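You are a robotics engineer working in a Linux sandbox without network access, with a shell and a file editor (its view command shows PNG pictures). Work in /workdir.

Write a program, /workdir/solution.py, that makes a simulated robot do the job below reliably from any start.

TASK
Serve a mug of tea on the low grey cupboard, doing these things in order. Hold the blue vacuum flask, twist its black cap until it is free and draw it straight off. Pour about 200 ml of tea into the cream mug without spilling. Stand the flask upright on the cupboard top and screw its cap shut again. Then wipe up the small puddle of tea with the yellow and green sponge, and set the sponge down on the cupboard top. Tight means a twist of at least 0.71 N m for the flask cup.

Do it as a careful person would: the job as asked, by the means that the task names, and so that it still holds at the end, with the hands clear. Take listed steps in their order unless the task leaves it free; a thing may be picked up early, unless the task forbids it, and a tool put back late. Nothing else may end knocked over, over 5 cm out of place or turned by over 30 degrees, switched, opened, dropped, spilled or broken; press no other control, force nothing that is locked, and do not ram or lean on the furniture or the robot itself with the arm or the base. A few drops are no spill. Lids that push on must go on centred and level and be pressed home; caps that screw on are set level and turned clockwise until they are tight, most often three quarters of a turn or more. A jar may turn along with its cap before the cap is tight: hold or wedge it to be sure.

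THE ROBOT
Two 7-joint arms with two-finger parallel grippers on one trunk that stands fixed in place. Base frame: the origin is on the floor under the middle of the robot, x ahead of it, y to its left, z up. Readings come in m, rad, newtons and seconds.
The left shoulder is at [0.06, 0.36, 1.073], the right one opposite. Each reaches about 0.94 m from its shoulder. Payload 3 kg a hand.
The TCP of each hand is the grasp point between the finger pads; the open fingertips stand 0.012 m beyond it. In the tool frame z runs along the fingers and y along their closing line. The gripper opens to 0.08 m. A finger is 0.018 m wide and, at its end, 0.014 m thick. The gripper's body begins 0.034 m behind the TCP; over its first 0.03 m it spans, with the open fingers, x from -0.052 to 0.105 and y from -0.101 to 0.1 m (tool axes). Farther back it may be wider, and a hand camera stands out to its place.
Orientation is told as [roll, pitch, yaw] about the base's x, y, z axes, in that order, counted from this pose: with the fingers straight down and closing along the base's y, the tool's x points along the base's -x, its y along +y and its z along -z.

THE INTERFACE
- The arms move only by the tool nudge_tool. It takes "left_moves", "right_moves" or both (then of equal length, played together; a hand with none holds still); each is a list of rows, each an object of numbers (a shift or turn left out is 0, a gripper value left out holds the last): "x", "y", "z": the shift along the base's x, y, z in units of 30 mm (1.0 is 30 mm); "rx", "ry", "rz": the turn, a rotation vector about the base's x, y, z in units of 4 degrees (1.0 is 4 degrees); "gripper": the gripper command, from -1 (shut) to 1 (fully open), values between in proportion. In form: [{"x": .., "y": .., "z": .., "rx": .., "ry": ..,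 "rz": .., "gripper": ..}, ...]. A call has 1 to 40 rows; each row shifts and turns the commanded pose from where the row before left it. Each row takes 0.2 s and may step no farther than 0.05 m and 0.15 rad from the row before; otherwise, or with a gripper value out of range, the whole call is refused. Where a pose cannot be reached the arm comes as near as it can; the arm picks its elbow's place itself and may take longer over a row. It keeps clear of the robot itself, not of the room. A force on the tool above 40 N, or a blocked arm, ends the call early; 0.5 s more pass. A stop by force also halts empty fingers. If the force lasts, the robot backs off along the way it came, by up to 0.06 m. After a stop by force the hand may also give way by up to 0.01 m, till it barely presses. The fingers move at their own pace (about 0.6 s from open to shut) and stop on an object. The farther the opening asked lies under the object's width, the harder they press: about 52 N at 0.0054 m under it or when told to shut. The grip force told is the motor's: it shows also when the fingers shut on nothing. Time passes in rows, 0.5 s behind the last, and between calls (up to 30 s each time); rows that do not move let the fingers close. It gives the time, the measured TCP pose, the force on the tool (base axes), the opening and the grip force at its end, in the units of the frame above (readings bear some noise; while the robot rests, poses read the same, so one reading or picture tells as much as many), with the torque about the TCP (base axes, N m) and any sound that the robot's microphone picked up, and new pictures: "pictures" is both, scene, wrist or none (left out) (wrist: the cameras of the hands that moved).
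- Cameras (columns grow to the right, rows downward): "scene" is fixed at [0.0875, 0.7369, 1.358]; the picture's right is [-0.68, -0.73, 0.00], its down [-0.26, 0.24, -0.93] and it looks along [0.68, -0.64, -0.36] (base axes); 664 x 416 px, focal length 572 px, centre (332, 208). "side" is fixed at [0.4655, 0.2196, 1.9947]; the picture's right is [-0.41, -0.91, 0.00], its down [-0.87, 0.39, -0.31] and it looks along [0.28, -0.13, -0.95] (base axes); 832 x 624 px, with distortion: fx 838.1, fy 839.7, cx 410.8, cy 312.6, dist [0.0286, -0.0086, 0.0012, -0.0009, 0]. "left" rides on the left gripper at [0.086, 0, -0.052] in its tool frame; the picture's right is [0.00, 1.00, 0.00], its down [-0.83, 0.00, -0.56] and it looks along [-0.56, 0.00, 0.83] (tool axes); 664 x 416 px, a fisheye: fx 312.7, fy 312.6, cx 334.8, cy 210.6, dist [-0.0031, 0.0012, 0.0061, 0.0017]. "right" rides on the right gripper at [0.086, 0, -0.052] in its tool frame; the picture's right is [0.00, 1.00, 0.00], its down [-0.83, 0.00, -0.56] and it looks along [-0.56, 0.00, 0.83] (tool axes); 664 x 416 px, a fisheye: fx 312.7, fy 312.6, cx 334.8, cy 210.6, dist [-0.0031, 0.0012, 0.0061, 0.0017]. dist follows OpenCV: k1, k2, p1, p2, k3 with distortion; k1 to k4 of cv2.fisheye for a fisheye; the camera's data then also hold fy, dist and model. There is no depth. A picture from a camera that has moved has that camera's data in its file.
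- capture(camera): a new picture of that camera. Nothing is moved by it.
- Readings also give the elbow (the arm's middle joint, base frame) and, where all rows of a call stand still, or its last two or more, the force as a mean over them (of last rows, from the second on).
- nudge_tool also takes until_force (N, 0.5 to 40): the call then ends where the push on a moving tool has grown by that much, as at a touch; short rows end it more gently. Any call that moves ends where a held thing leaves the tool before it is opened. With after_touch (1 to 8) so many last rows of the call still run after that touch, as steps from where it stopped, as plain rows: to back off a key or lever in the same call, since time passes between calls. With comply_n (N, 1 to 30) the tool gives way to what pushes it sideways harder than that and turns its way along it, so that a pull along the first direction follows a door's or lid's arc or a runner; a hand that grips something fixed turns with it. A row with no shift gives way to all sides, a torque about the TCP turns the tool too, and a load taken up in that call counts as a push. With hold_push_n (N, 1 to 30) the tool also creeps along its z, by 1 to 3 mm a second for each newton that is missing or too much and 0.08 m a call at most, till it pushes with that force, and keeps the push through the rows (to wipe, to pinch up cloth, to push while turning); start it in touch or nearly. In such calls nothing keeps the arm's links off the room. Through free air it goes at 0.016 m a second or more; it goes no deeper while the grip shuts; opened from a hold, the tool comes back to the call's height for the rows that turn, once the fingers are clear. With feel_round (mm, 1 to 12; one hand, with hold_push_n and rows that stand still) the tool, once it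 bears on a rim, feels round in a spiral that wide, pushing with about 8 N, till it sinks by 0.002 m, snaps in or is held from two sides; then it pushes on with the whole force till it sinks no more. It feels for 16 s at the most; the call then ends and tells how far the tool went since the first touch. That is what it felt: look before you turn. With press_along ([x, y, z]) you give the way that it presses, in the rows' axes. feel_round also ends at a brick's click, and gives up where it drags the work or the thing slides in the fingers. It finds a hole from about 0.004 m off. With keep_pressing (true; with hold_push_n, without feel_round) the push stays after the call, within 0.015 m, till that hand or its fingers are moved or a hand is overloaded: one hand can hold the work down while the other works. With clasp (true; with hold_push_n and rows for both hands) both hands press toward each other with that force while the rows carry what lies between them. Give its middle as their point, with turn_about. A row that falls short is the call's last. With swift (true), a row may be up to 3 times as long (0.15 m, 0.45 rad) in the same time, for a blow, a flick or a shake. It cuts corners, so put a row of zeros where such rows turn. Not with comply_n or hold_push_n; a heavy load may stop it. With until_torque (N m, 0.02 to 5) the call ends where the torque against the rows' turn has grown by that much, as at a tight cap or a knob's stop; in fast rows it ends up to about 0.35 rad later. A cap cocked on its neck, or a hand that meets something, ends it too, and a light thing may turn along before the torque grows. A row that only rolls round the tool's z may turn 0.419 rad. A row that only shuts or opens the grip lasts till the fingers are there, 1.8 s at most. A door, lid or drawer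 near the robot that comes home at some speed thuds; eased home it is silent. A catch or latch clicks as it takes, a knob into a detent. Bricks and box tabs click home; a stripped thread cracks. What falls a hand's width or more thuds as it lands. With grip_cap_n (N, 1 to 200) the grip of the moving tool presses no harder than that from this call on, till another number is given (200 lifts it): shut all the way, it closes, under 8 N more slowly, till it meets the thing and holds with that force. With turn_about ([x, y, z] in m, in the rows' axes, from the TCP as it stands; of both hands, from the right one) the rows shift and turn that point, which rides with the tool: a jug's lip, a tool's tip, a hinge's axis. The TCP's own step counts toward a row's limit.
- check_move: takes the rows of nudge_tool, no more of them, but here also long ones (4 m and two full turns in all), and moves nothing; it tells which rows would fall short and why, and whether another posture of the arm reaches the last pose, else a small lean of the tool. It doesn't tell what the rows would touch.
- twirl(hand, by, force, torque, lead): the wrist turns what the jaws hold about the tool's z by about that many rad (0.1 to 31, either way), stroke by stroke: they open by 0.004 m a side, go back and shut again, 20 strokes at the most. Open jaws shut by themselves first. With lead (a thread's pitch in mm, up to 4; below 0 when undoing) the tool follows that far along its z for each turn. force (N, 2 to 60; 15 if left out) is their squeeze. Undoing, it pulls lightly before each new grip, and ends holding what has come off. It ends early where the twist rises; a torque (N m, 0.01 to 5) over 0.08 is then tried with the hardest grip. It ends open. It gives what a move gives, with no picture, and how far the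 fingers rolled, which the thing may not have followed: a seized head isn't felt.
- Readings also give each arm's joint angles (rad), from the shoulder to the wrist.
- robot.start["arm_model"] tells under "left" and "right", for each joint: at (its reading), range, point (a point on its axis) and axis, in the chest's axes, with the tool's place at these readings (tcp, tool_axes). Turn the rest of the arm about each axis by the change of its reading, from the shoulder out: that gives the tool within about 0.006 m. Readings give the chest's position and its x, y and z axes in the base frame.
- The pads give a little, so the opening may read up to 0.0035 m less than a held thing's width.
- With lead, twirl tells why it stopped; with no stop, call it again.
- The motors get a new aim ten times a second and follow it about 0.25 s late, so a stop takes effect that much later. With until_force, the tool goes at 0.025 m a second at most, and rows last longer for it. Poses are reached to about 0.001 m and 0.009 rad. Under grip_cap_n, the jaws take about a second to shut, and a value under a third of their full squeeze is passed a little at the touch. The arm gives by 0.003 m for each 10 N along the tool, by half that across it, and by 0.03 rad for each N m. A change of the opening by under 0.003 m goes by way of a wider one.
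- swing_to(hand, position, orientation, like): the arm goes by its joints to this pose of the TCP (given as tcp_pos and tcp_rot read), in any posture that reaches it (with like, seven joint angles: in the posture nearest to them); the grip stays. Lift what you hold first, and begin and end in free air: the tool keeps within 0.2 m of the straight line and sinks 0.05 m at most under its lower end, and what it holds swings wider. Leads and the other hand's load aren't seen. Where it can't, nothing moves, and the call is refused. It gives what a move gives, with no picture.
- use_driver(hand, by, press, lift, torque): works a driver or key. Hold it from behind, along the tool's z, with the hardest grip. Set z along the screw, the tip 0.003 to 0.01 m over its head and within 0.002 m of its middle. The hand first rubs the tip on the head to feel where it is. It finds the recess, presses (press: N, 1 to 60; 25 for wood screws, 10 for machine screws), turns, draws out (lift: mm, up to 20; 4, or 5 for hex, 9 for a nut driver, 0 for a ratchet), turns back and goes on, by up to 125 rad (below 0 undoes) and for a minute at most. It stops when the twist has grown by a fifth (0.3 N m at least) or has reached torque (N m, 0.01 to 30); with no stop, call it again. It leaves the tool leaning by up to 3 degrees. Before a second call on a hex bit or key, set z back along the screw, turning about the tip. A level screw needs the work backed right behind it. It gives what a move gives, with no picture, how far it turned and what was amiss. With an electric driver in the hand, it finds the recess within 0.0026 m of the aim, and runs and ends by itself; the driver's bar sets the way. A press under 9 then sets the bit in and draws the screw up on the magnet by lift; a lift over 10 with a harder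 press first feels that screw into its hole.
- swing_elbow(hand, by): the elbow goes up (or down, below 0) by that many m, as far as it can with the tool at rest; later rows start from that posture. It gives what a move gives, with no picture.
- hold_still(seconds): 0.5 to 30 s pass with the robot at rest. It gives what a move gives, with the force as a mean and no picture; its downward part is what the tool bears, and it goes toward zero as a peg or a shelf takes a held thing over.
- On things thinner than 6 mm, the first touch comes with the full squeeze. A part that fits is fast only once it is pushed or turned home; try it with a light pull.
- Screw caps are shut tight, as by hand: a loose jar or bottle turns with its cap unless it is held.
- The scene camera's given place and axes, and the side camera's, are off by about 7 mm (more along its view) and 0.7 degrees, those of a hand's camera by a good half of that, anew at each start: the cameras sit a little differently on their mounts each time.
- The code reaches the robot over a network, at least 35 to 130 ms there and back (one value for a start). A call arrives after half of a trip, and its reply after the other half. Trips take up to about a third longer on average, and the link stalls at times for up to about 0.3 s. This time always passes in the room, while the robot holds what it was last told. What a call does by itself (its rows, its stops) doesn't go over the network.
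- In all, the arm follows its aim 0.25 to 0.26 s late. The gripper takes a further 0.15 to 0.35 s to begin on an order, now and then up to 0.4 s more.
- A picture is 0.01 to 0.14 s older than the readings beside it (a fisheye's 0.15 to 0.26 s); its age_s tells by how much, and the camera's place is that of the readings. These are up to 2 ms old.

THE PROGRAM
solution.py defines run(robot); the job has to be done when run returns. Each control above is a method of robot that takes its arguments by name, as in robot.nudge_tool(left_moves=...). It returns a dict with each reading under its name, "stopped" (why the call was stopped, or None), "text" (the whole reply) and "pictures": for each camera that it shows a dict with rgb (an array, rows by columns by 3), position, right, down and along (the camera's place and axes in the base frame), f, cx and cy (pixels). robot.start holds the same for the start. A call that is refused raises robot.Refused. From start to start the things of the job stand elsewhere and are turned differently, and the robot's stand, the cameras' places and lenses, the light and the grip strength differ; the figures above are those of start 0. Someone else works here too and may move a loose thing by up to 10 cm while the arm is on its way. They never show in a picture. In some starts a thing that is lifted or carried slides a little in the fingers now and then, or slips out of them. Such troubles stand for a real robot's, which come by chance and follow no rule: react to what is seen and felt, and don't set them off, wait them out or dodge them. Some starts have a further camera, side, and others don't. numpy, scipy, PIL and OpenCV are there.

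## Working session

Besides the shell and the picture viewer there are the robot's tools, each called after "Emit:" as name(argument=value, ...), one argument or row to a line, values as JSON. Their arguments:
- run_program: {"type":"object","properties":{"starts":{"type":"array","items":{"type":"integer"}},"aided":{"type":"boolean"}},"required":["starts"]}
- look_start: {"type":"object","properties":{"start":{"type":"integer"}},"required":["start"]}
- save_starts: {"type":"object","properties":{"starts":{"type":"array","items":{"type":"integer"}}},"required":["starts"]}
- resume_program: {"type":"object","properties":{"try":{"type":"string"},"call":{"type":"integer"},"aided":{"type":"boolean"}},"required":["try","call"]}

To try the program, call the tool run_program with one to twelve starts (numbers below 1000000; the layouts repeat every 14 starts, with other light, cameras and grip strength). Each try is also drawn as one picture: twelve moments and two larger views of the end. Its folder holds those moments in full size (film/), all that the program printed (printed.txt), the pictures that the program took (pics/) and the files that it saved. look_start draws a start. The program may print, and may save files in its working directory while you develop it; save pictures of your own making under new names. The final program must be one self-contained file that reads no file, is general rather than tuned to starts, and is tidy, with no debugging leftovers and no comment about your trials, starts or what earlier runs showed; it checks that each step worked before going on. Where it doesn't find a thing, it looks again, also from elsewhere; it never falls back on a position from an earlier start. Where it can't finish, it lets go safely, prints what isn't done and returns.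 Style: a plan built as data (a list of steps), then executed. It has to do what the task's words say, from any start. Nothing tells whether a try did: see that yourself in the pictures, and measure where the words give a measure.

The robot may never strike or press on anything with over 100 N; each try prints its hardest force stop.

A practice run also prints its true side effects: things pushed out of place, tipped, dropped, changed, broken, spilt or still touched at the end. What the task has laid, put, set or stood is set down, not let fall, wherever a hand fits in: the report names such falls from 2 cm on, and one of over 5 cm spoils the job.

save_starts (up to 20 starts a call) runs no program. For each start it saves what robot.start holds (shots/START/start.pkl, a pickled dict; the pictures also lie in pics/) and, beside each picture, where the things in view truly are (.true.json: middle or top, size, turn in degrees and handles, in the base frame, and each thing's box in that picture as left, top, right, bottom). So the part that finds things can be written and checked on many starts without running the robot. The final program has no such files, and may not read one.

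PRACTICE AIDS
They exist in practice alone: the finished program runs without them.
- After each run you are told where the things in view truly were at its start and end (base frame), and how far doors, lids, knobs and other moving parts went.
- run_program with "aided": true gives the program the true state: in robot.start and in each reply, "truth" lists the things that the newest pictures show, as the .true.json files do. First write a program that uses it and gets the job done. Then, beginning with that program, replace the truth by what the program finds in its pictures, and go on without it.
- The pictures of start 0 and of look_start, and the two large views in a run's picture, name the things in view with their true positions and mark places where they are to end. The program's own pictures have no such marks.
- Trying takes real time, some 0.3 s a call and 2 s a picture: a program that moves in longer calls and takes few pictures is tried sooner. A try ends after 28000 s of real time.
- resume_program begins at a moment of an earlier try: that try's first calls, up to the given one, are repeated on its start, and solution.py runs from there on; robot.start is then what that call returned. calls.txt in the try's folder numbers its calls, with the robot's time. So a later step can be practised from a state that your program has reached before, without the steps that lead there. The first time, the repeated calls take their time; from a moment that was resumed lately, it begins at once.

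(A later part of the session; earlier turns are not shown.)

```bash
cd /workdir; cat src/d_body.py src/e_job.py
```

```text
# ---------------------------------------------------------------- the robot

class Failed(Exception):
    """A step did not work."""


class Body:
    """The robot's controls, in poses, metres and newtons."""

    def __init__(self, robot):
        self.robot, self.now = robot, robot.start
        chest = np.array(self.now["chest position"])
        self.arms = {hand: Arm(self.now["arm_model"][hand], chest) for hand in HANDS}
        self.load = {hand: OPEN_HAND for hand in HANDS}
        self.lens_shift = {hand: np.zeros(3) for hand in HANDS}

    def call(self, control, **arguments):
        self.now = getattr(self.robot, control)(**arguments)
        return self.now["stopped"]

    def pose(self, hand):
        axes = Rotation.from_euler("xyz", self.now[hand + "_tcp_rot"]).as_matrix() @ FINGERS_DOWN
        return np.array(self.now[hand + "_tcp_pos"]), axes

    def joints(self, hand):
        return np.array(self.now[hand + "_joint angles"])

    def opening(self, hand):
        return self.now[hand + "_grip_width"]

    def twist(self, hand):
        return self.now[hand + "_torque"][2]

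    def balls(self, hand):
        return self.arms[hand].balls(self.joints(hand), self.load[hand])

    def weigh(self, hand, seconds):
        """The weight on the hand, as a mean."""
        self.call("hold_still", seconds=seconds)
        return -self.now[hand + "_mean force"][2]

    def look(self, hand):
        return View(self.robot.capture(camera=hand)["pictures"][hand], self.lens_shift[hand])

    def grip(self, hand, force=None):
        """Shut the hand with this force, or open it."""
        self.call("nudge_tool", **{hand + "_moves": [{"gripper": -1 if force else 1}]}, grip_cap_n=force or 200)
        self.call("hold_still", seconds=0.5)
        if not force:
            self.load[hand] = OPEN_HAND

    def follow(self, hand, pos, axes, step=0.02, swivel=0.07, start=None, **options):
        """Go through the poses, from the pose start if given; tells why the robot stopped, if it did."""
        pos = np.reshape(pos, (-1, 3))
        (last, last_axes), rows = start or self.pose(hand), []
        for goal, goal_axes in zip(pos, np.broadcast_to(axes, (len(pos), 3, 3))):
            shift, spin = goal - last, turn_between(last_axes, goal_axes)
            count = int(np.ceil(max(norm(shift) / step, norm(spin) / swivel, 1e-3)))
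            row = np.r_[shift / 0.03, np.degrees(spin) / 4] / count
            rows += [dict(zip(("x", "y", "z", "rx", "ry", "rz"), row.tolist()))] * count
            last, last_axes = goal, goal_axes
        for first in range(0, len(rows), 40):
            stopped = self.call("nudge_tool", **{hand + "_moves": rows[first:first + 40]}, **options)
            if stopped:
                return stopped
        return None

    def move(self, hand, pos, axes, **options):
        """Like follow, where nothing should be met."""
        stopped = self.follow(hand, pos, axes, **options)
        if stopped:
            raise Failed(f"the {hand} hand was stopped: {stopped}")
        if norm(self.pose(hand)[0] - np.reshape(pos, (-1, 3))[-1]) > 0.008:
            raise Failed(f"the {hand} hand fell short")

    def shift(self, hand, by, spin=0.0, **options):
        """Shift the hand and turn it about the vertical."""
        pos, axes = self.pose(hand)
        return self.follow(hand, pos + by, turn(spin * UP) @ axes, **options)

    def go(self, hand, goal, scene):
        """Bring the arm to the posture goal through free air; tells whether there was a way."""
        arm, last = self.arms[hand], self.joints(hand)
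        way = route(arm, scene, self.load[hand], last, goal, self.balls(OTHER[hand]))
        for node in way or ():
            legs = int(np.ceil(np.abs((node - last) * [1, 1.5, 1, 1.5, 0.8, 1, 0.5]).max() / 0.9))
            for q in np.linspace(last, node, legs + 1)[1:]:
                self.swing(hand, q)
            last = node
        return way is not None

    def swing(self, hand, q):
        pos, axes = self.arms[hand].frames(q)[:2]
        with warnings.catch_warnings():
            warnings.simplefilter("ignore")  # a level hand has many equal sets of angles
            angles = Rotation.from_matrix(axes @ FINGERS_DOWN).as_euler("xyz")
        try:
            stopped = self.call("swing_to", hand=hand, position=pos.tolist(), orientation=angles.tolist(),
                                like=q.tolist())
        except self.robot.Refused:
            stopped = self.follow(hand, *self.arms[hand].frames(np.linspace(self.joints(hand), q, 12)[1:])[:2])
        if stopped:
            raise Failed(f"the {hand} arm was stopped: {stopped}")


# ---------------------------------------------------------------- the job

TEA_ML, NEWTON_PER_ML = 200, 0.00981


class Job:
    def __init__(self, robot):
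        self.body = Body(robot)
        self.arms = self.body.arms
        self.scene = Scene()
        self.holder = self.capper = self.wiper = None
        self.hold = Hold()
        self.poured = 0.0

    def go(self, hand, goal):
        """Bring the arm to a posture; the other arm makes way if it has to."""
        if self.body.go(hand, goal, self.scene):
            return
        other = OTHER[hand]
        if not (self.body.load[other] is OPEN_HAND and self.body.go(other, Arm.HOME, self.scene)
                and self.body.go(hand, goal, self.scene)):
            raise Failed(f"no free way for the {hand} arm")

    def view(self, hand, target, avoid=None, **options):
        """A picture of the target from a good place, keeping clear of the balls avoid."""
        others = self.body.balls(OTHER[hand])
        if avoid is not None:
            others = np.vstack([others, avoid.reshape(-1, 4)])
        for q in viewpoints(self.arms[hand], self.scene, self.body.load[hand], self.body.joints(hand), target,
                            others, **options)[:4]:
            if self.body.go(hand, q, self.scene):
                return self.body.look(hand)
        raise Failed("no place to look from")

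    def survey(self):
        views = []
        for hand in HANDS:
            arm = self.arms[hand]
            self.body.move(hand, [0.6, arm.shoulder[1] * 0.55, 1.33], top_axes(0.0, -0.15), step=0.04)
            views.append(self.body.look(hand))
        self.see_scene(views)

    def take_flask(self):
        body = self.body
        for _ in range(4):
            station = plan_station(self.scene, self.arms)
            if not station:
                raise Failed("no way to hold the flask")
            self.holder, self.capper = station.holder, OTHER[station.holder]
            planned = self.scene.flask
            self.go(self.capper, Arm.HOME)
            self.go(self.holder, station.grasp.joints[-1])
            self.see_flask([body.look(self.holder)])
            if norm(self.scene.flask - planned) < 0.012:
                break
        self.station = station
        self.close_on_flask(azimuth_of(station.grasp.axes[0][:, 2]))
        if norm(station.spot - planned) > 0:
            self.stand_flask()

    def close_on_flask(self, azimuth):
        body, hand = self.body, self.holder
        for back in (0.06, 0.03, 0.012, 0.0):
            pos, axes = Hold().standing(self.scene.flask, azimuth)
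            if (pos - body.pose(hand)[0]) @ axes[:, 2] > back - 0.02:
                body.move(hand, pos - back * axes[:, 2], axes, step=0.008)
                self.see_flask([body.look(hand)])
        body.grip(hand, 200)
        if not 0.069 < body.opening(hand) < 0.078:
            raise Failed("the flask is not in the hand")
        self.hold = Hold()
        body.load[hand] = self.hold.balls()

    def stand_flask(self):
        body, hand, station = self.body, self.holder, self.station
        pos, axes = body.pose(hand)
        options = carries(self.arms[hand], self.scene, self.hold, body.joints(hand), pos + axes @ self.hold.foot,
                          azimuth_of(axes[:, 2]), station.spot, station.azimuth)
        if not options:
            raise Failed("no way to carry the flask")
        path = options[0][1]
        self.scene.flask = None
        body.move(hand, np.vstack([path.pos[:-3], path.pos[-1] + 0.012 * UP]), path.axes[:-2])
        if not body.shift(hand, -0.03 * UP, step=0.003, until_force=3):
            raise Failed("the flask met no top")
        for _ in range(4):
            if body.weigh(hand, 1) < 1:
                break
            body.shift(hand, -0.0007 * UP)
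        body.grip(hand)
        self.scene.flask = station.spot
        body.shift(hand, -0.008 * heading(station.azimuth))
        self.see_flask([body.look(hand)])
        self.close_on_flask(station.azimuth)

    def flask_foot(self):
        pos, axes = self.body.pose(self.holder)
        foot = pos + axes @ self.hold.foot
        return np.r_[(pos + PALM_GAP * axes[:, 2])[:2], foot[2]]

    def open_cap(self):
        body, hand = self.body, self.capper
        grasps = cap_grasps(self.arms[hand], self.scene, self.flask_foot())
        if not grasps:
            raise Failed("the cap is out of reach")
        grasp = grasps[0]
        self.go(hand, grasp.joints[-1])
        body.move(hand, grasp.pos[0] + 0.04 * UP, grasp.axes[0])
        body.look(hand)
        body.move(hand, grasp.pos[0], grasp.axes[0], step=0.005, until_force=4)
        body.grip(hand, 200)
        body.shift(hand, 0.0004 * UP, spin=0.7, swivel=0.035)
        for _ in range(3):
            stopped = body.call("twirl", hand=hand, by=-12, force=35, lead=-4)
            if body.opening(hand) < 0.078:
                break
        else:
            raise Failed(f"the cap did not come free: {stopped}")
        body.grip(hand, 200)
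        body.look(hand)
        body.move(hand, grasp.pos[-1], body.pose(hand)[1], step=0.005, until_force=8)
        body.load[hand] = CAP_HAND
        body.look(hand)

    def pour(self):
        body, hand, arm = self.body, self.holder, self.arms[self.holder]
        self.see_mug([self.view(self.capper, self.scene.mug + MUG_H * UP)])
        pour = plan_pour(arm, self.scene, self.hold, body.joints(hand), tilts(arm, self.scene, self.hold)[:10])
        if not pour:
            raise Failed("no way to pour")
        swept = arm.balls(np.vstack([pour.carry.joints[::2], pour.tilt.joints[::2]]), body.load[hand])
        self.see_mug([self.view(self.capper, self.scene.mug + MUG_H * UP, swept)])
        self.scene.flask = None
        body.move(hand, pour.carry.pos[:-3], pour.carry.axes[:-3])
        body.move(hand, pour.tilt.pos[0], pour.tilt.axes[0])
        body.look(hand), body.look(self.capper)

        def pose_at(tilt):
            pos = [np.interp(tilt, TILTS, pour.tilt.pos[:, i]) for i in range(3)]
            return np.array(pos), self.hold.tool_axes(pour.azimuth, pour.side * tilt)

        def tip(start, end, **options):
            pos, axes = zip(*(pose_at(t) for t in np.linspace(start, end, 2 + int(abs(end - start) / 0.07))[1:]))
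            body.move(hand, pos, np.array(axes), start=pose_at(start), **options)
            return end

        tilt = tip(0, np.radians(48))
        full = body.weigh(hand, 30)
        body.look(hand), body.look(self.capper)
        while self.poured < TEA_ML - 7 and tilt < TILTS[-1]:
            degrees = np.clip(0.7 * (TEA_ML - self.poured) / 35, 0.25, 3.0)
            tilt = tip(tilt, tilt + np.radians(degrees), swivel=0.012)
            if self.poured > 25:
                body.weigh(hand, 3)
            self.poured = (full - body.weigh(hand, 2 if self.poured < 25 else 12)) / NEWTON_PER_ML
        body.look(hand), body.look(self.capper)
        tip(tilt, 0)
        self.poured = (full - body.weigh(hand, 20)) / NEWTON_PER_ML
        print(f"poured {self.poured:.0f} ml")

    def shut_cap(self):
        body, hand = self.body, self.capper
        grasp = cap_grasps(self.arms[hand], self.scene, self.flask_foot())[0]
        self.go(hand, grasp.joints[-1])
        body.move(hand, grasp.pos[-1], grasp.axes[0])
        body.look(hand)
        body.follow(hand, grasp.pos[0] - 0.004 * UP, grasp.axes[0], step=0.004, until_force=5)
        body.call("twirl", hand=hand, by=12, force=35, lead=4, torque=0.95)
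        body.grip(hand, 200)
        for _ in range(8):
            body.shift(hand, np.zeros(3), spin=-0.015, swivel=0.01)
            if body.twist(hand) > 0.9:
                break
        else:
            raise Failed("the cap is not tight")
        body.grip(hand)
        body.shift(hand, 0.05 * UP)

    def release_flask(self):
        body, hand = self.body, self.holder
        self.go(self.capper, Arm.HOME)
        body.grip(hand)
        body.shift(hand, -BACK_OFF * body.pose(hand)[1][:, 2], step=0.008)
        self.see_flask([body.look(hand)])
        self.go(hand, Arm.HOME)

    def take_sponge(self):
        body = self.body
        self.see_puddle([self.view("left", self.scene.puddle.mean(0), slope=1.2)])
        for _ in range(4):
            plan = plan_sponge(self.scene, self.arms)
            if not plan:
                raise Failed("no way to take the sponge")
            _, hand, grasp = plan
            planned = self.scene.sponge
            self.go(hand, grasp.joints[-1])
            self.see_sponge([body.look(hand)])
            if norm(self.scene.sponge - planned) < 0.01:
                break
        self.wiper, self.sponge_grasp = hand, grasp
        body.move(hand, grasp.pos[::-1], grasp.axes[::-1], step=0.005, until_force=4)
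        body.grip(hand, 12)
        body.load[hand] = SPONGE_HAND

    def wipe(self):
        body, hand = self.body, self.wiper
        carry, strokes = plan_wipe(self.arms[hand], self.scene, body.joints(hand), *body.pose(hand))
        self.sponge_way = carry
        body.move(hand, carry.pos[:-2], carry.axes[:-2])
        body.look(hand)
        body.follow(hand, carry.pos[-1] - 0.01 * UP, carry.axes[-1], step=0.005, until_force=2.5)
        body.follow(hand, strokes.pos, strokes.axes, step=0.015, start=(strokes.pos[0], strokes.axes[0]),
                    hold_push_n=5, press_along=[0, 0, -1])
        body.shift(hand, 0.018 * UP)

    def lay_sponge_down(self):
        body, hand, carry = self.body, self.wiper, self.sponge_way
        body.move(hand, carry.pos[-3:1:-1], carry.axes[-3:1:-1])
        body.follow(hand, carry.pos[0] - 0.01 * UP, carry.axes[0], step=0.004, until_force=2)
        body.grip(hand)
        body.move(hand, self.sponge_grasp.pos[-1], self.sponge_grasp.axes[-1])
        body.look(hand)
        self.see_puddle([self.view("left", self.scene.puddle.mean(0), slope=1.2)])
        for hand in HANDS:
            self.go(hand, Arm.HOME)


PLAN = ["survey", "take_flask", "open_cap", "pour", "stand_flask", "shut_cap", "release_flask", "take_sponge", "wipe", "lay_sponge_down"]


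def run(robot):
    job = Job(robot)
    for step in PLAN:
        print("==", step)
        getattr(job, step)()
```

```bash
cd /workdir/dev; for f in aid0.py data.py vc.py v7.py v8.py common.py p3.py xhead.py x4.py; do echo "=== $f"; cat $f; done; ls ../shots/0 ../shots/0/pics; cat ../shots/0/pics/000_side.true.json
```

```text
=== aid0.py

# ---- development harness: truth instead of vision, and a log
import time as _t
np.set_printoptions(precision=3,suppress=True,linewidth=200)
TRUTH={}
def _upd(r):
    for t in r.get('truth',[]): TRUTH[t['name']]=t
def _yaw(t):
    c=np.array(t['corners'])[:,:2]; e=max([c[1]-c[0],c[2]-c[1]],key=norm); return np.arctan2(e[1],e[0])
def _f(n): return np.r_[TRUTH[n]['centre'][:2],0.8]
def see_scene(s,v):
    top=np.array(TRUTH['low cupboard top']['top'])+[0.005,0,0]
    s.scene=Scene(top,0.0,_f('vacuum flask'),_f('mug'),np.radians(TRUTH['mug']['yaw']),_f('sponge'),_yaw(TRUTH['sponge']),top+[-0.08,0.092,0]+np.vstack([ring(0.04,12),ring(0.02,6)])*[1.2,0.95,1])
def see_flask(s,v): s.scene.flask=_f('vacuum flask')
def see_mug(s,v): s.scene.mug=_f('mug'); s.scene.handle=np.radians(TRUTH['mug']['yaw'])
def see_sponge(s,v): s.scene.sponge=_f('sponge'); s.scene.sponge_yaw=_yaw(TRUTH['sponge'])
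Job.see_scene=see_scene; Job.see_flask=see_flask; Job.see_mug=see_mug; Job.see_sponge=see_sponge; Job.see_puddle=lambda s,v:None
class Spy:
    def __init__(s,robot):
        s._r=robot; s.start=robot.start; s.Refused=robot.Refused; s.n=0; s.last=robot.start; s.pics=[]; _upd(robot.start)
    def __getattr__(s,name):
        def f(**kw):
            s.n+=1
            try: r=getattr(s._r,name)(**kw)
            except s.Refused as e: print(s.n,'REFUSED',name,e); raise
            _upd(r)
            if name=='capture':
                import pickle,sys
                who=sys._getframe(2).f_code.co_name
                if who=='view': who=sys._getframe(3).f_code.co_name+'.view'
                s.pics.append(dict(n=s.n,who=who,cam=kw['camera'],pic={k:v for k,v in r['pictures'][kw['camera']].items() if k!='rgb'},
                    png=cv2.imencode('.png',r['pictures'][kw['camera']]['rgb'])[1],truth=dict(TRUTH),state={k:v for k,v in s.last.items() if k.startswith(('left_','right_'))}))
                return r
            s.last=r; out=f"{s.n} {r['time']:.0f}s {name[:5]}"
            for h in HANDS:
                R=Rotation.from_euler('xyz',r[h+'_tcp_rot']).as_matrix()@FINGERS_DOWN; p=np.array(r[h+'_tcp_pos'])
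                if h+'_moves' in kw or kw.get('hand')==h or (name=='hold_still' and r[h+'_grip_width']<0.078):
                    out+=f" {h[0]} {p} w{r[h+'_grip_width']*1000:.1f} F{np.array(r.get(h+'_mean force',r[h+'_force']))} Tz{r[h+'_torque'][2]}"
                    if r[h+'_grip_width']<0.078 and TRUTH:
                        n=min(('vacuum flask','flask cup','sponge'),key=lambda n:norm(np.array(TRUTH[n]['centre'])-p-(0.04*R[:,0] if n=='vacuum flask' else 0)) if n in TRUTH else 9)
                        out+=f" {n[:7]}@{np.round((np.array(TRUTH[n]['centre'])-p)@R*1000).astype(int)} t{TRUTH[n].get('tilt')}"
            ex=[l for l in r['text'].split('\n') if not l.startswith(('left_','right_','chest','time','truth')) and 'joints allow' not in l]
            for n in ('vacuum flask','mug','sponge'):
                if n in TRUTH:
                    c=np.array(TRUTH[n]['centre']); o=s.__dict__.setdefault('old',{}).get(n,c); s.old[n]=c
                    held=any(r[h+'_grip_width']<0.078 and norm(np.array(r[h+'_tcp_pos'])-c)<0.07 for h in HANDS)
                    if norm(c-o)>0.003 and not held: out+=f' MOVED {n} {o}->{c}'
            print(out,*[e[:90] for e in ex]); return r
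        return f
_run=run
def run(robot):
    import pickle,traceback
    spy=Spy(robot); t0=_t.time()
    try: _run(spy)
    except Exception: traceback.print_exc(file=__import__('sys').stdout)
    pickle.dump(spy.pics,open('shots.pkl','wb')); print('END real %.0fs'%(_t.time()-t0))
=== data.py
import pickle,glob,cv2,numpy as np
def load(run):
    out=pickle.load(open(f'/workdir/runs/{run}/shots.pkl','rb'))
    for s in out:
        s['pic']['rgb']=cv2.imdecode(s['png'],1); s['run']=run
    return out
RUNS=sorted(p.split('/')[-2] for p in glob.glob('/workdir/runs/*/shots.pkl'))
def sheet(ims,cols,name,scale=0.5,labels=None):
    ims=[cv2.resize(np.ascontiguousarray(i),None,fx=scale,fy=scale,interpolation=cv2.INTER_AREA) for i in ims]
    if labels:
        for i,l in zip(ims,labels): cv2.putText(i,str(l),(2,12),0,0.4,(255,0,0),1)
    while len(ims)%cols: ims.append(ims[0]*0)
    cv2.imwrite(name,np.vstack([np.hstack(ims[i:i+cols]) for i in range(0,len(ims),cols)])[...,::-1])
=== vc.py
import sys; from data import *
exec(''.join(open(f'/workdir/src/{n}').read() for n in ('a_geom.py','b_plan.py','c_vision.py')))
np.set_printoptions(precision=3,suppress=True,linewidth=200)
def _yaw(t):
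    c=np.array(t['corners'])[:,:2]; e=max([c[1]-c[0],c[2]-c[1]],key=norm); return np.arctan2(e[1],e[0])
def tscene(T):
    f=lambda n: np.r_[T[n]['centre'][:2],0.8]
    top=np.array(T['low cupboard top']['top'])+[0.005,0,0]
    return Scene(top,0.0,f('vacuum flask'),f('mug'),np.radians(T['mug']['yaw']),f('sponge'),_yaw(T['sponge']),top+[-0.08,0.092,0]+ring(0.02,6))
def tpose(s,h=None):
    h=h or s['cam']; st=s['state']
    return np.array(st[h+'_tcp_pos']),Rotation.from_euler('xyz',st[h+'_tcp_rot']).as_matrix()@FINGERS_DOWN
import json
def startshots(i):
    st=pickle.load(open(f'/workdir/shots/{i}/start.pkl','rb')); T={}
    for f in glob.glob(f'/workdir/shots/{i}/pics/*.true.json'):
        j=json.load(open(f))
        for t in (j['things'] if isinstance(j,dict) and 'things' in j else j): T[t['name']]=t
    return [dict(n=0,who='start',cam=h,pic=st['pictures'][h],truth=T,state=st,run=f'S{i}') for h in HANDS]
=== v7.py
from vc import *
import time
def survey(shots,verbose=True):
    t0=time.time(); T=tscene(shots[0]['truth'])
    V=[View(s['pic'],Lens()) for s in shots]
    m=[calibrate(v,*tpose(s)) for v,s in zip(V,shots)]
    G=np.stack(grid(np.arange(.45,1.1,.02),np.arange(-.55,.55,.02),np.arange(.6,1.0,.025)),1)
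    f,qf=find_flask(V,G,[.012,.012,.018])
    for v in V: learn_grey(v,f+np.vstack([ring(r,24) for r in(.06,.09,.12)]))
    top,yaw,qt=find_top(V,f); sc=Scene(top,yaw,f)
    for v in V: learn_grey(v,spots_on(sc,.02,.02))
    sc.flask,qf=find_flask(V,f[None],[.003]*3); sc.top[2]=sc.flask[2]
    sc.mug,sc.handle,qm=find_mug(V,sc); sc.sponge,sc.sponge_yaw,qs=find_sponge(V,sc); sc.puddle=find_puddle(V,sc)
    mm=lambda a:str((a*1000).round().astype(int))
    if verbose: print(shots[0]['run'][-7:],np.round(m,2),'fl',mm(sc.flask-T.flask),f'{qf:.2f} top',mm((top-T.top)[:2]),f'{np.degrees(yaw):.1f} {qt:.2f} mug',mm((sc.mug-T.mug)[:2]),f'{np.degrees(wrap(sc.handle-T.handle)):.0f} {qm:.2f} sp',mm((sc.sponge-T.sponge)[:2]),f'{np.degrees(wrap(sc.sponge_yaw-T.sponge_yaw,np.pi)):.0f} {qs:.2f} pud',len(sc.puddle),mm((sc.puddle.mean(0)-T.puddle.mean(0))[:2]) if len(sc.puddle) else '',f'{time.time()-t0:.1f}s')
    return sc,{s['cam']:v.lens for s,v in zip(shots,V)}
if __name__=='__main__':
    for r in RUNS: survey(load(r)[:2])
    for i in range(20): survey(startshots(i))
=== v8.py
from v7 import *
ims=[]
for r in ['009_start5','009_start3','009_start1']:
    S=load(r)[:2]; sc,L=survey(S); print(S[0]['truth']['mug'])
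    for s in S:
        v=View(s['pic'],L[s['cam']]); f=np.array(s['truth']['vacuum flask']['centre']); f[2]=.8
        c=v.pixels(f+.12*UP).astype(int); k=3
        for im in (s['pic']['rgb'],(np.dstack([v.colour('blue')]*3)*255).astype(np.uint8)):
            im=cv2.resize(im,None,fx=k,fy=k)
            for u in v.pixels(cylinder_outline(v.eye,f[None],UP,FLASK_R,FOOT_TOP,SHOULDER)[0][0]): cv2.circle(im,tuple(np.round(u*k+(k-1)/2).astype(int)),1,(255,0,0),-1)
            ims.append(im[(c[1]-55)*k:(c[1]+55)*k,(c[0]-60)*k:(c[0]+60)*k])
sheet(ims,4,'/workdir/z.png',1)
=== common.py
import pickle,json,glob,sys,time
for f in sorted(glob.glob('/workdir/src/[a-z]_*.py')): exec(compile(open(f).read(),f,'exec'))
np.set_printoptions(precision=3,suppress=True,linewidth=180)
def truth(i):
    T={}
    for f in glob.glob(f'/workdir/shots/{i%14}/pics/*.true.json'):
        for t in json.load(open(f))['things']: T[t['name']]=t
    return T
S0=pickle.load(open('/workdir/shots/0/start.pkl','rb'))
ARMS={h:Arm(S0['arm_model'][h],np.array(S0['chest position'])) for h in HANDS}
def sponge_yaw(t):
    c=np.array(t['corners'])[:,:2]; e=[c[1]-c[0],c[2]-c[1]]; e=max(e,key=norm); return np.arctan2(e[1],e[0])
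def true_scene(T):
    top=np.array(T['low cupboard top']['top'])+[0.005,0,0]
    f=lambda n:np.r_[T[n]['centre'][:2],0.8]
    return Scene(top,0.0,f('vacuum flask'),f('mug'),np.radians(T['mug']['yaw']),f('sponge'),sponge_yaw(T['sponge']),top+[-0.08,0.092,0]+np.vstack([ring(0.04,12),ring(0.02,6)])*[1.15,0.9,1])
=== p3.py
exec(open('common.py').read())
for i in (0,5,8,9):
    sc=true_scene(truth(i)); print(i,'F',sc.flask,'M',sc.mug,'S',sc.sponge,'P',sc.puddle.mean(0),'sponge grasps',[(h,[round(g.cost,2) for g in sponge_grasps(ARMS[h],replace(sc,flask=None))[:3]]) for h in HANDS])
    for holder in HANDS:
        grasps=flask_grasps(ARMS[holder],sc); ways=tilts(ARMS[holder],sc,Hold())
        print(' ',holder,'grasps',[(int(np.degrees(a)),round(float(g.cost),2)) for a,g in grasps]); print('   ways',[(int(np.degrees(w.azimuth)),int(w.side),round(float(w.tilt.cost),2)) for w,_ in ways])
        tried=[]
        if not grasps or not ways: continue
        for cost,spot in work_spots(sc,ARMS,holder):
            if any(norm(spot-o)<0.03 for o in tried): continue
            tried.append(spot); st=station_at(sc,ARMS,holder,spot,grasps[:5],ways[:8])
            print('     ',spot[:2],'%.2f'%cost,st and ('%.2f'%st.cost,int(np.degrees(st.azimuth)),plan_sponge(replace(sc,flask=spot),ARMS) is not None))
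            if len(tried)>7: break
=== xhead.py

# ---- experiment helpers
np.set_printoptions(precision=4,suppress=True,linewidth=220)
def mkbody(robot):
    st=dict(robot.start); st.setdefault('arm_model',MODEL); robot.start=st
    return Body(robot)
def tr(b,n):
    for t in b.now.get('truth',[]):
        if t['name']==n: return t
    return dict(centre=[0,0,0],yaw=None,tilt=None)
def log(b,h,tag=''):
    r=b.now; p,R=b.pose(h); c=tr(b,'flask cup'); f=tr(b,'vacuum flask')
    ex=[l for l in r['text'].split('\n') if not l.startswith(('left_','right_','chest','time','truth')) and 'joints allow' not in l]
    print(tag,f"{r['time']:.1f}",p,'z',R[:,2],f"j7 {b.joints(h)[6]:.2f} w{b.opening(h)*1000:.1f}",'F',r[h+'_force'],'T',r[h+'_torque'],'cap',np.array(c['centre']),c.get('yaw'),c.get('tilt'),'fl',np.array(f['centre']),f.get('yaw'),f.get('tilt'),*[e[:100] for e in ex])
=== x4.py

def _x(robot):
    job=Job(robot); b=job.body; out=[]
    job.survey()
    h='right'; job.holder=h
    gr=flask_grasps(job.arms[h],job.scene)
    az,g=gr[0]
    job.go(h,g.joints[-1]); b.look(h); job.see_flask(0)
    job.close_on_flask(az)
    state={}
    def watch(n,h,tag):
        p,R=b.pose(h); f=TRUTH[n]; off=(np.array(f['centre'])-p)@R*1000
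        ax=unit(np.array(TRUTH['flask cup']['centre'])-f['centre'])@R if n!='sponge' else np.zeros(3)
        o=state.setdefault(n,off)
        if norm(off-o)>2.9: out.append(f"EVENT {n} {tag} t={b.now['time']:.0f} z={p[2]:.3f} {o.round()}->{off.round()} ax{ax.round(2)} tilt {f.get('tilt')} w{b.opening(h)*1000:.1f} F{b.now[h+'_force']} stop {b.now['stopped']} sound {b.now.get('sound')}"); state[n]=off
    for rep in range(2):
        state.clear(); watch('vacuum flask',h,'')
        for k in range(3): b.shift(h,0.02*UP); watch('vacuum flask',h,f'r{rep} up{k}')
        for k in range(8): b.shift(h,np.array([-0.05*(-1)**k,0,0])); watch('vacuum flask',h,f'r{rep} side{k}')
        b.shift(h,-0.08*UP,step=0.005,until_force=3); b.shift(h,-0.001*UP)
        b.grip(h); job.see_flask(0)
        if TRUTH['vacuum flask'].get('tilt',0)>10: break
        if rep==0: job.close_on_flask(az)
    b.shift(h,-BACK_OFF*b.pose(h)[1][:,2]); job.go(h,Arm.HOME)
    job.take_sponge(); h=job.wiper; watch('sponge',h,'')
    for k in range(3): b.shift(h,0.02*UP); watch('sponge',h,f'up{k}')
    for k in range(8): b.shift(h,np.array([-0.05*(-1)**k,0,0])); watch('sponge',h,f'side{k}')
    return out
def run(robot):
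    import io,contextlib,traceback
    spy=Spy(robot); buf=io.StringIO(); out=[]
    with contextlib.redirect_stdout(buf):
        try: out=_x(spy)
        except Exception: traceback.print_exc(file=buf)
    open('log.txt','w').write(buf.getvalue())
    print('\n'.join([l[:200] for l in buf.getvalue().split('\n') if 'MOVED' in l or 'Failed' in l or 'Error' in l]+out))
../shots/0:
pics
start.pkl

../shots/0/pics:
000_left.json
000_left.png
000_left.true.json
000_right.json
000_right.png
000_right.true.json
000_scene.json
000_scene.png
000_scene.true.json
000_side.json
000_side.png
000_side.true.json
{"time_s": 0.0, "things": [{"name": "vacuum flask", "centre": [0.82, -0.085, 0.926], "size": [0.076, 0.076, 0.253], "yaw": 119.0, "tilt": 0, "foot_top_z": [0.8, 1.053], "box": [468, 214, 535, 296]}, {"name": "mug", "centre": [0.688, -0.036, 0.847], "size": [0.116, 0.078, 0.095], "yaw": 110.0, "tilt": 0, "foot_top_z": [0.8, 0.895], "handles": [[0.67, 0.014, 0.855]], "box": [476, 309, 549, 384]}, {"name": "low cupboard top", "top": [0.845, 0.05, 0.8], "size": [0.79, 0.39], "yaw": -90.0}, {"name": "sponge", "centre": [0.827, 0.352, 0.816], "corners": [[0.84, 0.404, 0.803], [0.774, 0.344, 0.803], [0.814, 0.3, 0.803], [0.88, 0.36, 0.817]], "top_z": 0.832, "box": [177, 350, 258, 418]}, {"name": "flask cup", "centre": [0.82, -0.085, 1.032], "size": [0.074, 0.072, 0.066], "yaw": 119.0, "tilt": 0, "foot_top_z": [0.999, 1.065], "box": [479, 173, 542, 245]}]}
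```

```bash
cd /workdir; cat runs/009_start9/printed.txt | cut -c1-220 | head -150
```

```text
== survey
1 1s nudge r [ 0.602 -0.198  1.331] w80.4 F[ 0.8 -0.5  0.7] Tz0.03
3 3s nudge l [0.601 0.201 1.33 ] w80.1 F[-0.6 -0.7 -0.5] Tz0.01
== take_flask
5 7s swing r [ 0.563 -0.282  1.323] w80.4 F[-0.6 -0.6  0.5] Tz0.02
6 9s swing r [ 0.499 -0.36   1.282] w80.4 F[-0.1 -0.4  0.6] Tz0.0
7 12s swing l [0.687 0.037 1.32 ] w80.1 F[ 0.1 -0.4  1. ] Tz-0.01
8 14s swing l [0.81  0.143 1.205] w80.1 F[-1.1 -0.2 -0.4] Tz-0.03
9 16s swing l [0.868 0.086 0.965] w80.1 F[-0.2 -0.9 -0.4] Tz0.02
11 17s nudge l [0.87  0.082 0.965] w80.1 F[ 0.  -0.6 -0.3] Tz-0.01
13 18s nudge l [0.891 0.061 0.963] w80.1 F[0.2 0.  0.3] Tz-0.01
15 20s nudge l [0.904 0.049 0.966] w80.1 F[-0.2  0.3 -0.9] Tz0.02
17 21s nudge l [0.913 0.04  0.964] w80.1 F[0.1 0.5 0.7] Tz-0.01
19 22s nudge l [0.913 0.04  0.964] w73.0 F[0.63 0.17 0.11] Tz-0.02 vacuum @[38  0  2] t0
20 24s hold_ l [0.913 0.04  0.964] w73.0 F[ 0.63 -0.03 -0.13] Tz0.01 vacuum @[38  0  2] t0
21 30s nudge l [0.701 0.003 0.979] w72.6 F[-1.  -0.3 -7.3] Tz-0.01 vacuum @[38  0  2] t0
22 32s nudge l [0.701 0.003 0.964] w72.6 F[-0.4 -0.6 -4.6] Tz0.01 vacuum @[37  0  2] t0 stopped in row 7 (left hand): the force on the tool changed by as much as was asked; the c
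23 34s hold_ l [0.701 0.003 0.964] w72.6 F[-0.07  0.01 -5.29] Tz-0.01 vacuum @[37  0  2] t0
24 34s nudge l [0.702 0.004 0.964] w72.6 F[ 0.  -0.7 -6.1] Tz0.01 vacuum @[37  0  2] t0
25 36s hold_ l [0.702 0.004 0.964] w72.6 F[-0.29 -0.4  -5.93] Tz-0.01 vacuum @[37  0  2] t0
26 37s nudge l [0.702 0.004 0.964] w72.6 F[ 0.2  1.7 -4.8] Tz0.0 vacuum @[37  0  2] t0
27 38s hold_ l [0.702 0.003 0.964] w72.6 F[ 0.27  0.53 -4.87] Tz0.06 vacuum @[37  0  2] t0
28 39s nudge l [0.702 0.003 0.964] w72.6 F[-0.1  1.1 -4.6] Tz0.0 vacuum @[37  0  2] t0
29 41s hold_ l [0.702 0.003 0.964] w72.6 F[ 0.39  0.51 -4.84] Tz0.04 vacuum @[37  0  2] t0
30 42s nudge l [0.702 0.003 0.964] w72.6 F[-0.6 -0.8 -1.9] Tz0.0 vacuum @[37  0  2] t0
31 44s nudge l [0.702 0.003 0.964] w79.9 F[-0.03  0.18 -1.83] Tz0.01 MOVED vacuum flask [0.702 0.001 0.927]->[0.699 0.002 0.926]
32 45s hold_
33 45s nudge l [0.704 0.011 0.963] w79.9 F[-0.1 -0.6  0. ] Tz0.02
35 46s nudge l [0.702 0.016 0.966] w79.9 F[0.1 0.5 1. ] Tz-0.02
37 47s nudge l [0.7   0.006 0.966] w79.9 F[-0.1  0.  -0.7] Tz0.05
39 49s nudge l [0.7   0.006 0.965] w72.9 F[-0.12  0.09  0.05] Tz-0.01 vacuum @[39  0  4] t0
40 50s hold_ l [0.7   0.006 0.965] w72.9 F[ 0.    0.16 -0.29] Tz0.0 vacuum @[39  0  4] t0
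== open_cap
41 52s swing r [ 0.641 -0.194  1.236] w80.4 F[ 0.4 -1.1  0.2] Tz-0.01
42 54s swing r [0.699 0.004 1.121] w80.4 F[ 0.2 -1.2 -0.1] Tz-0.02
43 55s nudge r [0.701 0.005 1.083] w80.4 F[ 0.   0.2 -0.6] Tz-0.02
45 57s nudge r [0.697 0.001 1.045] w80.4 F[-0.1  0.2  0.4] Tz0.01
46 60s nudge r [0.697 0.001 1.044] w72.4 F[ 0.13 -0.87  0.07] Tz0.09 flask c@[-2  0 12] t0
47 61s hold_ r [0.697 0.001 1.044] w72.4 F[-0.05 -1.06 -0.01] Tz0.08 flask c@[-2  0 12] t0 l [0.7   0.006 0.965] w72.9 F[-0.34  0.92  0.51] Tz-0.09 vacuum @[38  0  4] t0
48 65s nudge r [0.698 0.    1.044] w72.4 F[ 0.  -2.2 -0.3] Tz-0.03 flask c@[-2  0 12] t0
49 103s twirl r [0.7   0.003 1.054] w72.2 F[ 0.1  0.3 -0.2] Tz0.0 flask c@[ 0  0 12] t1 fingers rolled: -9.076 strokes: 4 stopped: it has come off its thread and is still held
50 104s nudge r [0.7   0.003 1.055] w72.2 F[-0.04 -0.16 -0.27] Tz0.0 flask c@[ 0  0 12] t1
51 105s hold_ r [0.7   0.003 1.055] w72.2 F[ 0.05 -0.3  -0.73] Tz0.03 flask c@[ 0  0 12] t1 l [0.7   0.006 0.965] w72.8 F[-0.13  0.34 -0.01] Tz-0.02 vacuum @[39  0  4] t0
53 109s nudge r [0.699 0.002 1.121] w72.2 F[-0.2 -0.8 -1.2] Tz-0.03 flask c@[-1  0 12] t1
== pour
55 112s swing r [ 0.696 -0.078  1.187] w72.2 F[-0.4 -0.1 -0.7] Tz-0.01 flask c@[ 0  0 12] t6
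56 114s swing r [ 0.683 -0.164  1.27 ] w72.2 F[ 0.6  0.1 -0.8] Tz-0.03 flask c@[ 0  0 11] t15
57 115s swing r [ 0.682 -0.144  1.093] w72.2 F[ 0.3  0.6 -0.6] Tz0.01 flask c@[ 0  0 12] t15
59 118s swing r [ 0.683 -0.194  1.18 ] w72.2 F[-0.4  0.4  0.3] Tz-0.02 flask c@[ 0  0 12] t15
61 123s nudge l [ 0.581 -0.135  0.983] w72.8 F[-0.8  0.5 -7. ] Tz0.04 vacuum @[39  0  4] t0
62 124s nudge l [ 0.581 -0.135  0.987] w72.8 F[ 0.2 -0.3 -7. ] Tz0.04 vacuum @[39  0  4] t0
65 127s nudge l [ 0.588 -0.133  0.982] w72.8 F[ 0.1 -0.7 -6.5] Tz0.03 vacuum @[38  0  4] t47
66 158s hold_ r [ 0.684 -0.194  1.179] w72.2 F[-0.03  0.01 -0.49] Tz0.03 flask c@[-1  0 11] t15 l [ 0.588 -0.133  0.982] w72.8 F[ 0.02  0.   -7.07] Tz-0.02 vacuum @[38  0  5] t47
69 160s nudge l [ 0.585 -0.135  0.982] w72.8 F[-0.2 -0.8 -7.1] Tz0.0 vacuum @[38  0  5] t50
70 162s hold_ r [ 0.684 -0.194  1.179] w72.2 F[-0.08  0.01 -0.46] Tz0.03 flask c@[-1  0 11] t15 l [ 0.585 -0.135  0.982] w72.8 F[-0.09  0.03 -7.  ] Tz0.0 vacuum @[38  0  5] t50
71 164s nudge l [ 0.584 -0.134  0.984] w72.8 F[ 0.5  0.3 -7.4] Tz0.02 vacuum @[39  0  5] t54
72 166s hold_ r [ 0.684 -0.194  1.179] w72.0 F[-0.03  0.06 -0.41] Tz0.0 flask c@[-1  0 11] t15 l [ 0.584 -0.134  0.984] w72.8 F[ 0.1   0.19 -7.24] Tz-0.02 vacuum @[39  0  5] t54
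73 168s nudge l [ 0.582 -0.135  0.981] w72.8 F[-1.   0.1 -7.6] Tz0.01 vacuum @[39  0  4] t57
74 170s hold_ r [ 0.684 -0.194  1.179] w72.0 F[ 0.11 -0.02 -0.41] Tz-0.02 flask c@[-1  0 11] t15 l [ 0.582 -0.135  0.981] w72.8 F[-0.08  0.09 -6.88] Tz0.03 vacuum @[39  0  4] t57
75 172s nudge l [ 0.583 -0.135  0.969] w72.8 F[ 0.2  0.  -7.5] Tz0.03 vacuum @[39  0  5] t60
76 175s hold_ r [ 0.684 -0.194  1.179] w72.0 F[-0.09 -0.1  -0.41] Tz0.04 flask c@[-1  0 11] t15 l [ 0.582 -0.135  0.97 ] w72.8 F[-0.25 -0.1  -7.16] Tz-0.03 vacuum @[39  0  5] t60
77 176s nudge l [ 0.581 -0.135  0.956] w72.8 F[-0.4  0.2 -6.5] Tz-0.03 vacuum @[39  0  4] t63
78 179s hold_ r [ 0.684 -0.194  1.179] w72.0 F[ 0.02 -0.08 -0.25] Tz0.0 flask c@[-1  0 11] t15 l [ 0.581 -0.135  0.956] w72.8 F[ 0.    0.1  -7.12] Tz-0.04 vacuum @[38  0  4] t63
79 180s nudge l [ 0.58  -0.136  0.944] w72.8 F[ 0.6 -0.1 -7.4] Tz-0.01 vacuum @[39 -1  5] t66
80 183s hold_ r [ 0.684 -0.194  1.179] w72.0 F[ 0.   -0.14 -0.48] Tz0.04 flask c@[-1  0 11] t15 l [ 0.58  -0.136  0.944] w72.8 F[ 0.08  0.13 -7.04] Tz-0.02 vacuum @[39  0  5] t66
81 185s nudge l [ 0.581 -0.137  0.931] w72.8 F[ 0.   0.1 -7.2] Tz0.01 vacuum @[39  0  5] t69
82 187s hold_ r [ 0.684 -0.194  1.179] w72.0 F[ 0.11  0.05 -0.55] Tz0.05 flask c@[-1  0 11] t15 l [ 0.581 -0.137  0.931] w72.8 F[-0.09 -0.02 -7.19] Tz0.0 vacuum @[39  0  5] t69
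83 189s nudge l [ 0.579 -0.135  0.92 ] w72.8 F[ 0.2 -1.1 -7.4] Tz-0.03 vacuum @[39  0  4] t72
84 191s hold_ r [ 0.684 -0.194  1.179] w72.0 F[-0.07  0.2  -0.54] Tz-0.01 flask c@[-1  0 11] t15 l [ 0.579 -0.135  0.92 ] w72.8 F[-0.31  0.15 -7.  ] Tz-0.02 vacuum @[39  0  4] t72
85 193s nudge l [ 0.58  -0.136  0.923] w72.8 F[ 0.7  0.8 -6. ] Tz-0.02 vacuum @[39  0  4] t75
86 196s hold_ r [ 0.684 -0.194  1.179] w72.0 F[ 0.02  0.09 -0.67] Tz0.02 flask c@[-1  0 11] t15 l [ 0.58  -0.136  0.923] w72.8 F[ 0.27 -0.04 -7.19] Tz-0.03 vacuum @[39  0  4] t75
87 197s nudge l [ 0.58  -0.135  0.926] w72.8 F[-0.9  1.2 -7.1] Tz-0.01 vacuum @[39  1  5] t78
88 200s hold_ r [ 0.684 -0.194  1.179] w72.0 F[ 0.01 -0.12 -0.33] Tz0.02 flask c@[-1  0 11] t15 l [ 0.58  -0.136  0.926] w72.8 F[ 0.18 -0.01 -7.12] Tz-0.04 vacuum @[39  0  5] t78
89 202s nudge l [ 0.582 -0.136  0.929] w72.8 F[-0.3 -0.5 -6.8] Tz-0.02 vacuum @[39  0  4] t81
90 204s hold_ r [ 0.684 -0.194  1.179] w72.0 F[ 0.14  0.1  -0.52] Tz0.0 flask c@[-1  0 11] t15 l [ 0.582 -0.136  0.929] w72.8 F[ 0.11  0.11 -6.96] Tz0.01 vacuum @[39  0  4] t81
91 206s nudge l [ 0.581 -0.136  0.929] w72.8 F[-1.2  0.9 -8.1] Tz0.01 vacuum @[39  0  4] t84
92 208s hold_ r [ 0.684 -0.194  1.179] w72.0 F[ 0.12 -0.02 -0.5 ] Tz0.01 flask c@[-1  0 11] t15 l [ 0.582 -0.135  0.93 ] w72.8 F[ 0.01 -0.1  -6.81] Tz-0.01 vacuum @[39  0  4] t84
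93 210s nudge l [ 0.583 -0.135  0.934] w72.8 F[ 0.1  0.1 -6.2] Tz-0.02 vacuum @[39  0  5] t87
94 214s hold_ r [ 0.684 -0.194  1.179] w72.0 F[-0.08  0.09 -0.56] Tz0.03 flask c@[-1  0 11] t15 l [ 0.583 -0.135  0.935] w72.8 F[ 0.19 -0.03 -5.57] Tz0.01 vacuum @[39  1  5] t87
95 226s hold_ r [ 0.684 -0.194  1.179] w72.0 F[-0.06 -0.05 -0.48] Tz0.01 flask c@[-1  0 11] t15 l [ 0.583 -0.135  0.935] w72.8 F[-0.09 -0.09 -5.33] Tz-0.01 vacuum @[39  1  5] t87
96 227s nudge l [ 0.584 -0.134  0.936] w72.8 F[ 0.7  1.1 -5. ] Tz-0.03 vacuum @[39  0  4] t87
97 230s hold_ r [ 0.684 -0.194  1.179] w72.0 F[-0.06 -0.01 -0.57] Tz0.05 flask c@[-1  0 11] t15 l [ 0.584 -0.134  0.936] w72.8 F[ 0.09 -0.07 -5.16] Tz-0.02 vacuum @[38  0  5] t87
98 243s hold_ r [ 0.684 -0.194  1.179] w72.0 F[ 0.03  0.03 -0.54] Tz0.01 flask c@[-1  0 11] t15 l [ 0.584 -0.134  0.936] w72.8 F[ 0.04 -0.04 -5.06] Tz0.0 vacuum @[38  0  5] t87
101 248s nudge l [ 0.582 -0.136  0.988] w72.8 F[-0.1 -0.4 -4.2] Tz0.01 vacuum @[38  0  5] t1
102 269s hold_ r [ 0.684 -0.194  1.179] w72.0 F[ 0.01  0.01 -0.49] Tz0.02 flask c@[-1  0 11] t15 l [ 0.582 -0.136  0.988] w72.8 F[ 0.01 -0.01 -5.07] Tz0.0 vacuum @[39  0  5] t1
poured 204 ml
== stand_flask
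103 275s nudge l [0.699 0.003 0.979] w72.8 F[-0.3 -0.1 -5.3] Tz-0.02 vacuum @[39  0  5] t1
104 276s nudge l [0.701 0.003 0.966] w72.8 F[ 0.2  0.7 -4.8] Tz-0.02 vacuum @[39  0  4] t1 stopped in row 7 (left hand): the force on the tool changed by as much as was asked; the c
105 278s hold_ r [ 0.684 -0.194  1.179] w72.0 F[ 0.19  0.13 -0.41] Tz0.0 flask c@[-1  0 11] t15 l [0.701 0.003 0.966] w72.8 F[ 0.12  0.19 -5.09] Tz-0.04 vacuum @[39  0  4] t1
106 279s nudge l [0.7   0.003 0.966] w72.8 F[ 0.4 -0.8 -2.7] Tz0.02 vacuum @[39  0  5] t1
107 280s hold_ r [ 0.684 -0.194  1.179] w72.0 F[-0.29  0.37 -0.49] Tz0.01 flask c@[-1  0 11] t15 l [0.7   0.003 0.966] w72.8 F[ 0.53 -0.56 -1.34] Tz-0.04 vacuum @[39  0  5] t1
108 281s nudge l [0.7   0.003 0.965] w72.8 F[-0.5 -0.6  2.3] Tz-0.02 vacuum @[38  0  4] t0
109 283s hold_ r [ 0.684 -0.194  1.179] w72.0 F[-0.23  0.05 -0.5 ] Tz0.03 flask c@[-1 -1 12] t15 l [0.7   0.003 0.965] w72.8 F[ 0.56 -0.41  2.73] Tz0.0 vacuum @[38  0  4] t0
110 285s nudge l [0.7   0.003 0.966] w79.9 F[-0.17 -0.18 -1.11] Tz-0.01
111 286s hold_ r [ 0.684 -0.194  1.179] w72.0 F[ 0.09  0.15 -0.43] Tz-0.02 flask c@[-1  0 11] t15
112 287s nudge l [0.702 0.011 0.964] w79.9 F[-0.2  0.   0.3] Tz-0.02
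114 288s nudge l [0.706 0.029 0.966] w79.9 F[ 0.2  0.4 -0.9] Tz-0.03
116 289s nudge l [0.702 0.014 0.965] w79.9 F[1.  0.6 0.1] Tz-0.01
118 290s nudge l [0.698 0.001 0.964] w79.9 F[0.  0.2 0.3] Tz-0.02
120 292s nudge l [0.699 0.    0.965] w72.6 F[ 0.17 -0.2   0.14] Tz0.03 vacuum @[38  0  2] t0
121 293s hold_ r [ 0.684 -0.194  1.179] w72.0 F[-0.09 -0.01 -0.32] Tz0.0 flask c@[-1  0 11] t15 l [0.699 0.    0.965] w72.6 F[ 0.57 -0.15 -0.23] Tz-0.03 vacuum @[38  0  2] t0
== shut_cap
122 296s swing r [ 0.698 -0.002  1.121] w72.0 F[-0.1 -1.3 -0.6] Tz0.02 flask c@[ 0  0 12] t0
123 297s nudge r [ 0.699 -0.004  1.119] w72.0 F[ 0.2 -0.7  0.4] Tz0.01 flask c@[ 0 -1 12] t0
125 302s nudge r [ 0.698 -0.003  1.048] w71.9 F[0.6 1.1 0.2] Tz-0.05 flask c@[ 0  0 12] t0 stopped in row 21 (right hand): the force on the tool changed by as much as was asked; the
126 337s twirl r [ 0.698 -0.002  1.045] w79.8 F[-0.2  -0.47  0.12] Tz0.01 fingers rolled: 5.847 strokes: 5 stopped: the twist at the wrist rose to the torque asked for
127 339s nudge r [ 0.697 -0.002  1.045] w73.1 F[-0.17  0.2   0.16] Tz0.0 flask c@[ 6  0 13] t0
128 340s hold_ r [ 0.697 -0.002  1.045] w73.1 F[0.03 0.32 0.53] Tz-0.1 flask c@[ 6  0 13] t0 l [ 0.699 -0.     0.964] w71.3 F[-0.18 -0.1   0.32] Tz0.16 vacuum @[37  1  8] t0
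129 341s nudge r [ 0.697 -0.002  1.045] w73.1 F[-0.7  0.5  0.2] Tz-0.03 flask c@[ 6 -1 13] t0
130 342s nudge r [ 0.697 -0.002  1.045] w73.1 F[-1.2 -0.5  1. ] Tz0.24 flask c@[ 5  0 13] t0
131 343s nudge r [ 0.697 -0.002  1.045] w73.1 F[-0.5 -0.5  0.8] Tz0.52 flask c@[ 5  0 13] t0
132 344s nudge r [ 0.697 -0.002  1.045] w73.1 F[-1.2 -1.6 -0.2] Tz1.11 flask c@[ 5  0 13] t0
133 345s nudge r [ 0.698 -0.002  1.045] w80.1 F[-0.61 -0.36 -0.11] Tz0.02
134 346s hold_ l [ 0.699 -0.     0.965] w71.3 F[ 1.   -0.13  0.14] Tz0.04 vacuum @[39  1  8] t0
135 347s nudge r [ 0.697 -0.003  1.096] w80.1 F[-0.1 -0.1 -0.6] Tz-0.02
== release_flask
136 349s swing r [ 0.639 -0.196  1.22 ] w80.1 F[ 0.9  0.7 -0.9] Tz-0.01
137 351s swing r [ 0.499 -0.361  1.282] w80.1 F[ 0.2  0.4 -0.5] Tz-0.04
138 352s nudge l [0.699 0.    0.965] w79.9 F[-0.25  0.12  0.12] Tz0.0
139 353s hold_
140 355s nudge l [0.715 0.063 0.965] w79.9 F[-0.6  0.3  0. ] Tz0.0
142 357s swing l [0.659 0.131 1.078] w79.9 F[-0.4 -0.4 -0.8] Tz-0.02
143 359s swing l [0.591 0.237 1.18 ] w79.9 F[-0.3 -0.7  0.2] Tz-0.01
144 361s swing l [0.499 0.359 1.282] w79.9 F[ 0.2 -1.2 -0.6] Tz-0.03
== take_sponge
145 362s swing l [0.637 0.288 1.161] w79.9 F[ 0.7 -0.2  0.8] Tz-0.02
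146 365s swing l [0.717 0.194 1.   ] w79.9 F[ 0.  -0.6  0.1] Tz0.0
148 368s swing l [0.851 0.22  0.906] w79.9 F[-0.5  0.4 -0.5] Tz-0.01
150 372s nudge l [0.863 0.213 0.821] w79.9 F[0.  0.6 0.4] Tz0.02
151 376s nudge l [0.862 0.214 0.821] w40.8 F[-0.06  0.11  0.38] Tz0.01 sponge@[2 0 4] tNone
152 377s hold_ l [0.862 0.214 0.821] w39.1 F[ 0.04 -0.03  1.1 ] Tz0.01 sponge@[2 0 3] tNone
== wipe
153 381s nudge l [0.679 0.165 0.839] w39.0 F[-0.1  0.3  1. ] Tz-0.01 sponge@[3 0 5] tNone
155 383s nudge l [0.681 0.165 0.821] w39.0 F[-0.2 -0.6 -0.5] Tz0.0 sponge@[2 0 3] tNone stopped in row 6 (left hand): the force on the tool changed by as much as was asked; the c
156 391s nudge l [0.753 0.209 0.816] w39.2 F[1.4 1.8 5.3] Tz0.02 sponge@[1 1 0] tNone
157 393s nudge l [0.704 0.149 0.816] w39.2 F[0.1 1.7 4.7] Tz0.0 sponge@[2 1 0] tNone
158 394s nudge l [0.703 0.147 0.831] w38.9 F[ 0.7 -1.1 -0.5] Tz0.01 sponge@[3 0 4] tNone
== lay_sponge_down
159 397s nudge l [0.862 0.212 0.84 ] w38.9 F[-0.2 -0.7  0.3] Tz-0.03 sponge@[3 0 6] tNone
160 400s nudge l [0.863 0.214 0.82 ] w38.9 F[ 0.9 -0.2  1.2] Tz-0.05 sponge@[3 0 3] tNone stopped in row 8 (left hand): the force on the tool changed by as much as was asked; the c
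161 401s nudge l [0.862 0.214 0.82 ] w80.2 F[0.13 0.1  0.17] Tz-0.02
162 402s hold_
163 404s nudge l [0.851 0.22  0.907] w80.2 F[0.7 0.6 0.6] Tz0.0
165 406s swing l [0.717 0.192 1.   ] w80.2 F[-0.7 -0.3 -1.3] Tz0.01
167 407s swing r [ 0.499 -0.36   1.282] w80.1 F[0.  0.3 0.1] Tz-0.03
168 409s swing l [0.638 0.288 1.161] w80.2 F[-1.1  0.2  0.4] Tz0.0
169 410s swing l [0.5   0.359 1.281] w80.2 F[ 0.2 -0.8 -0.7] Tz0.0
END real 911s
```

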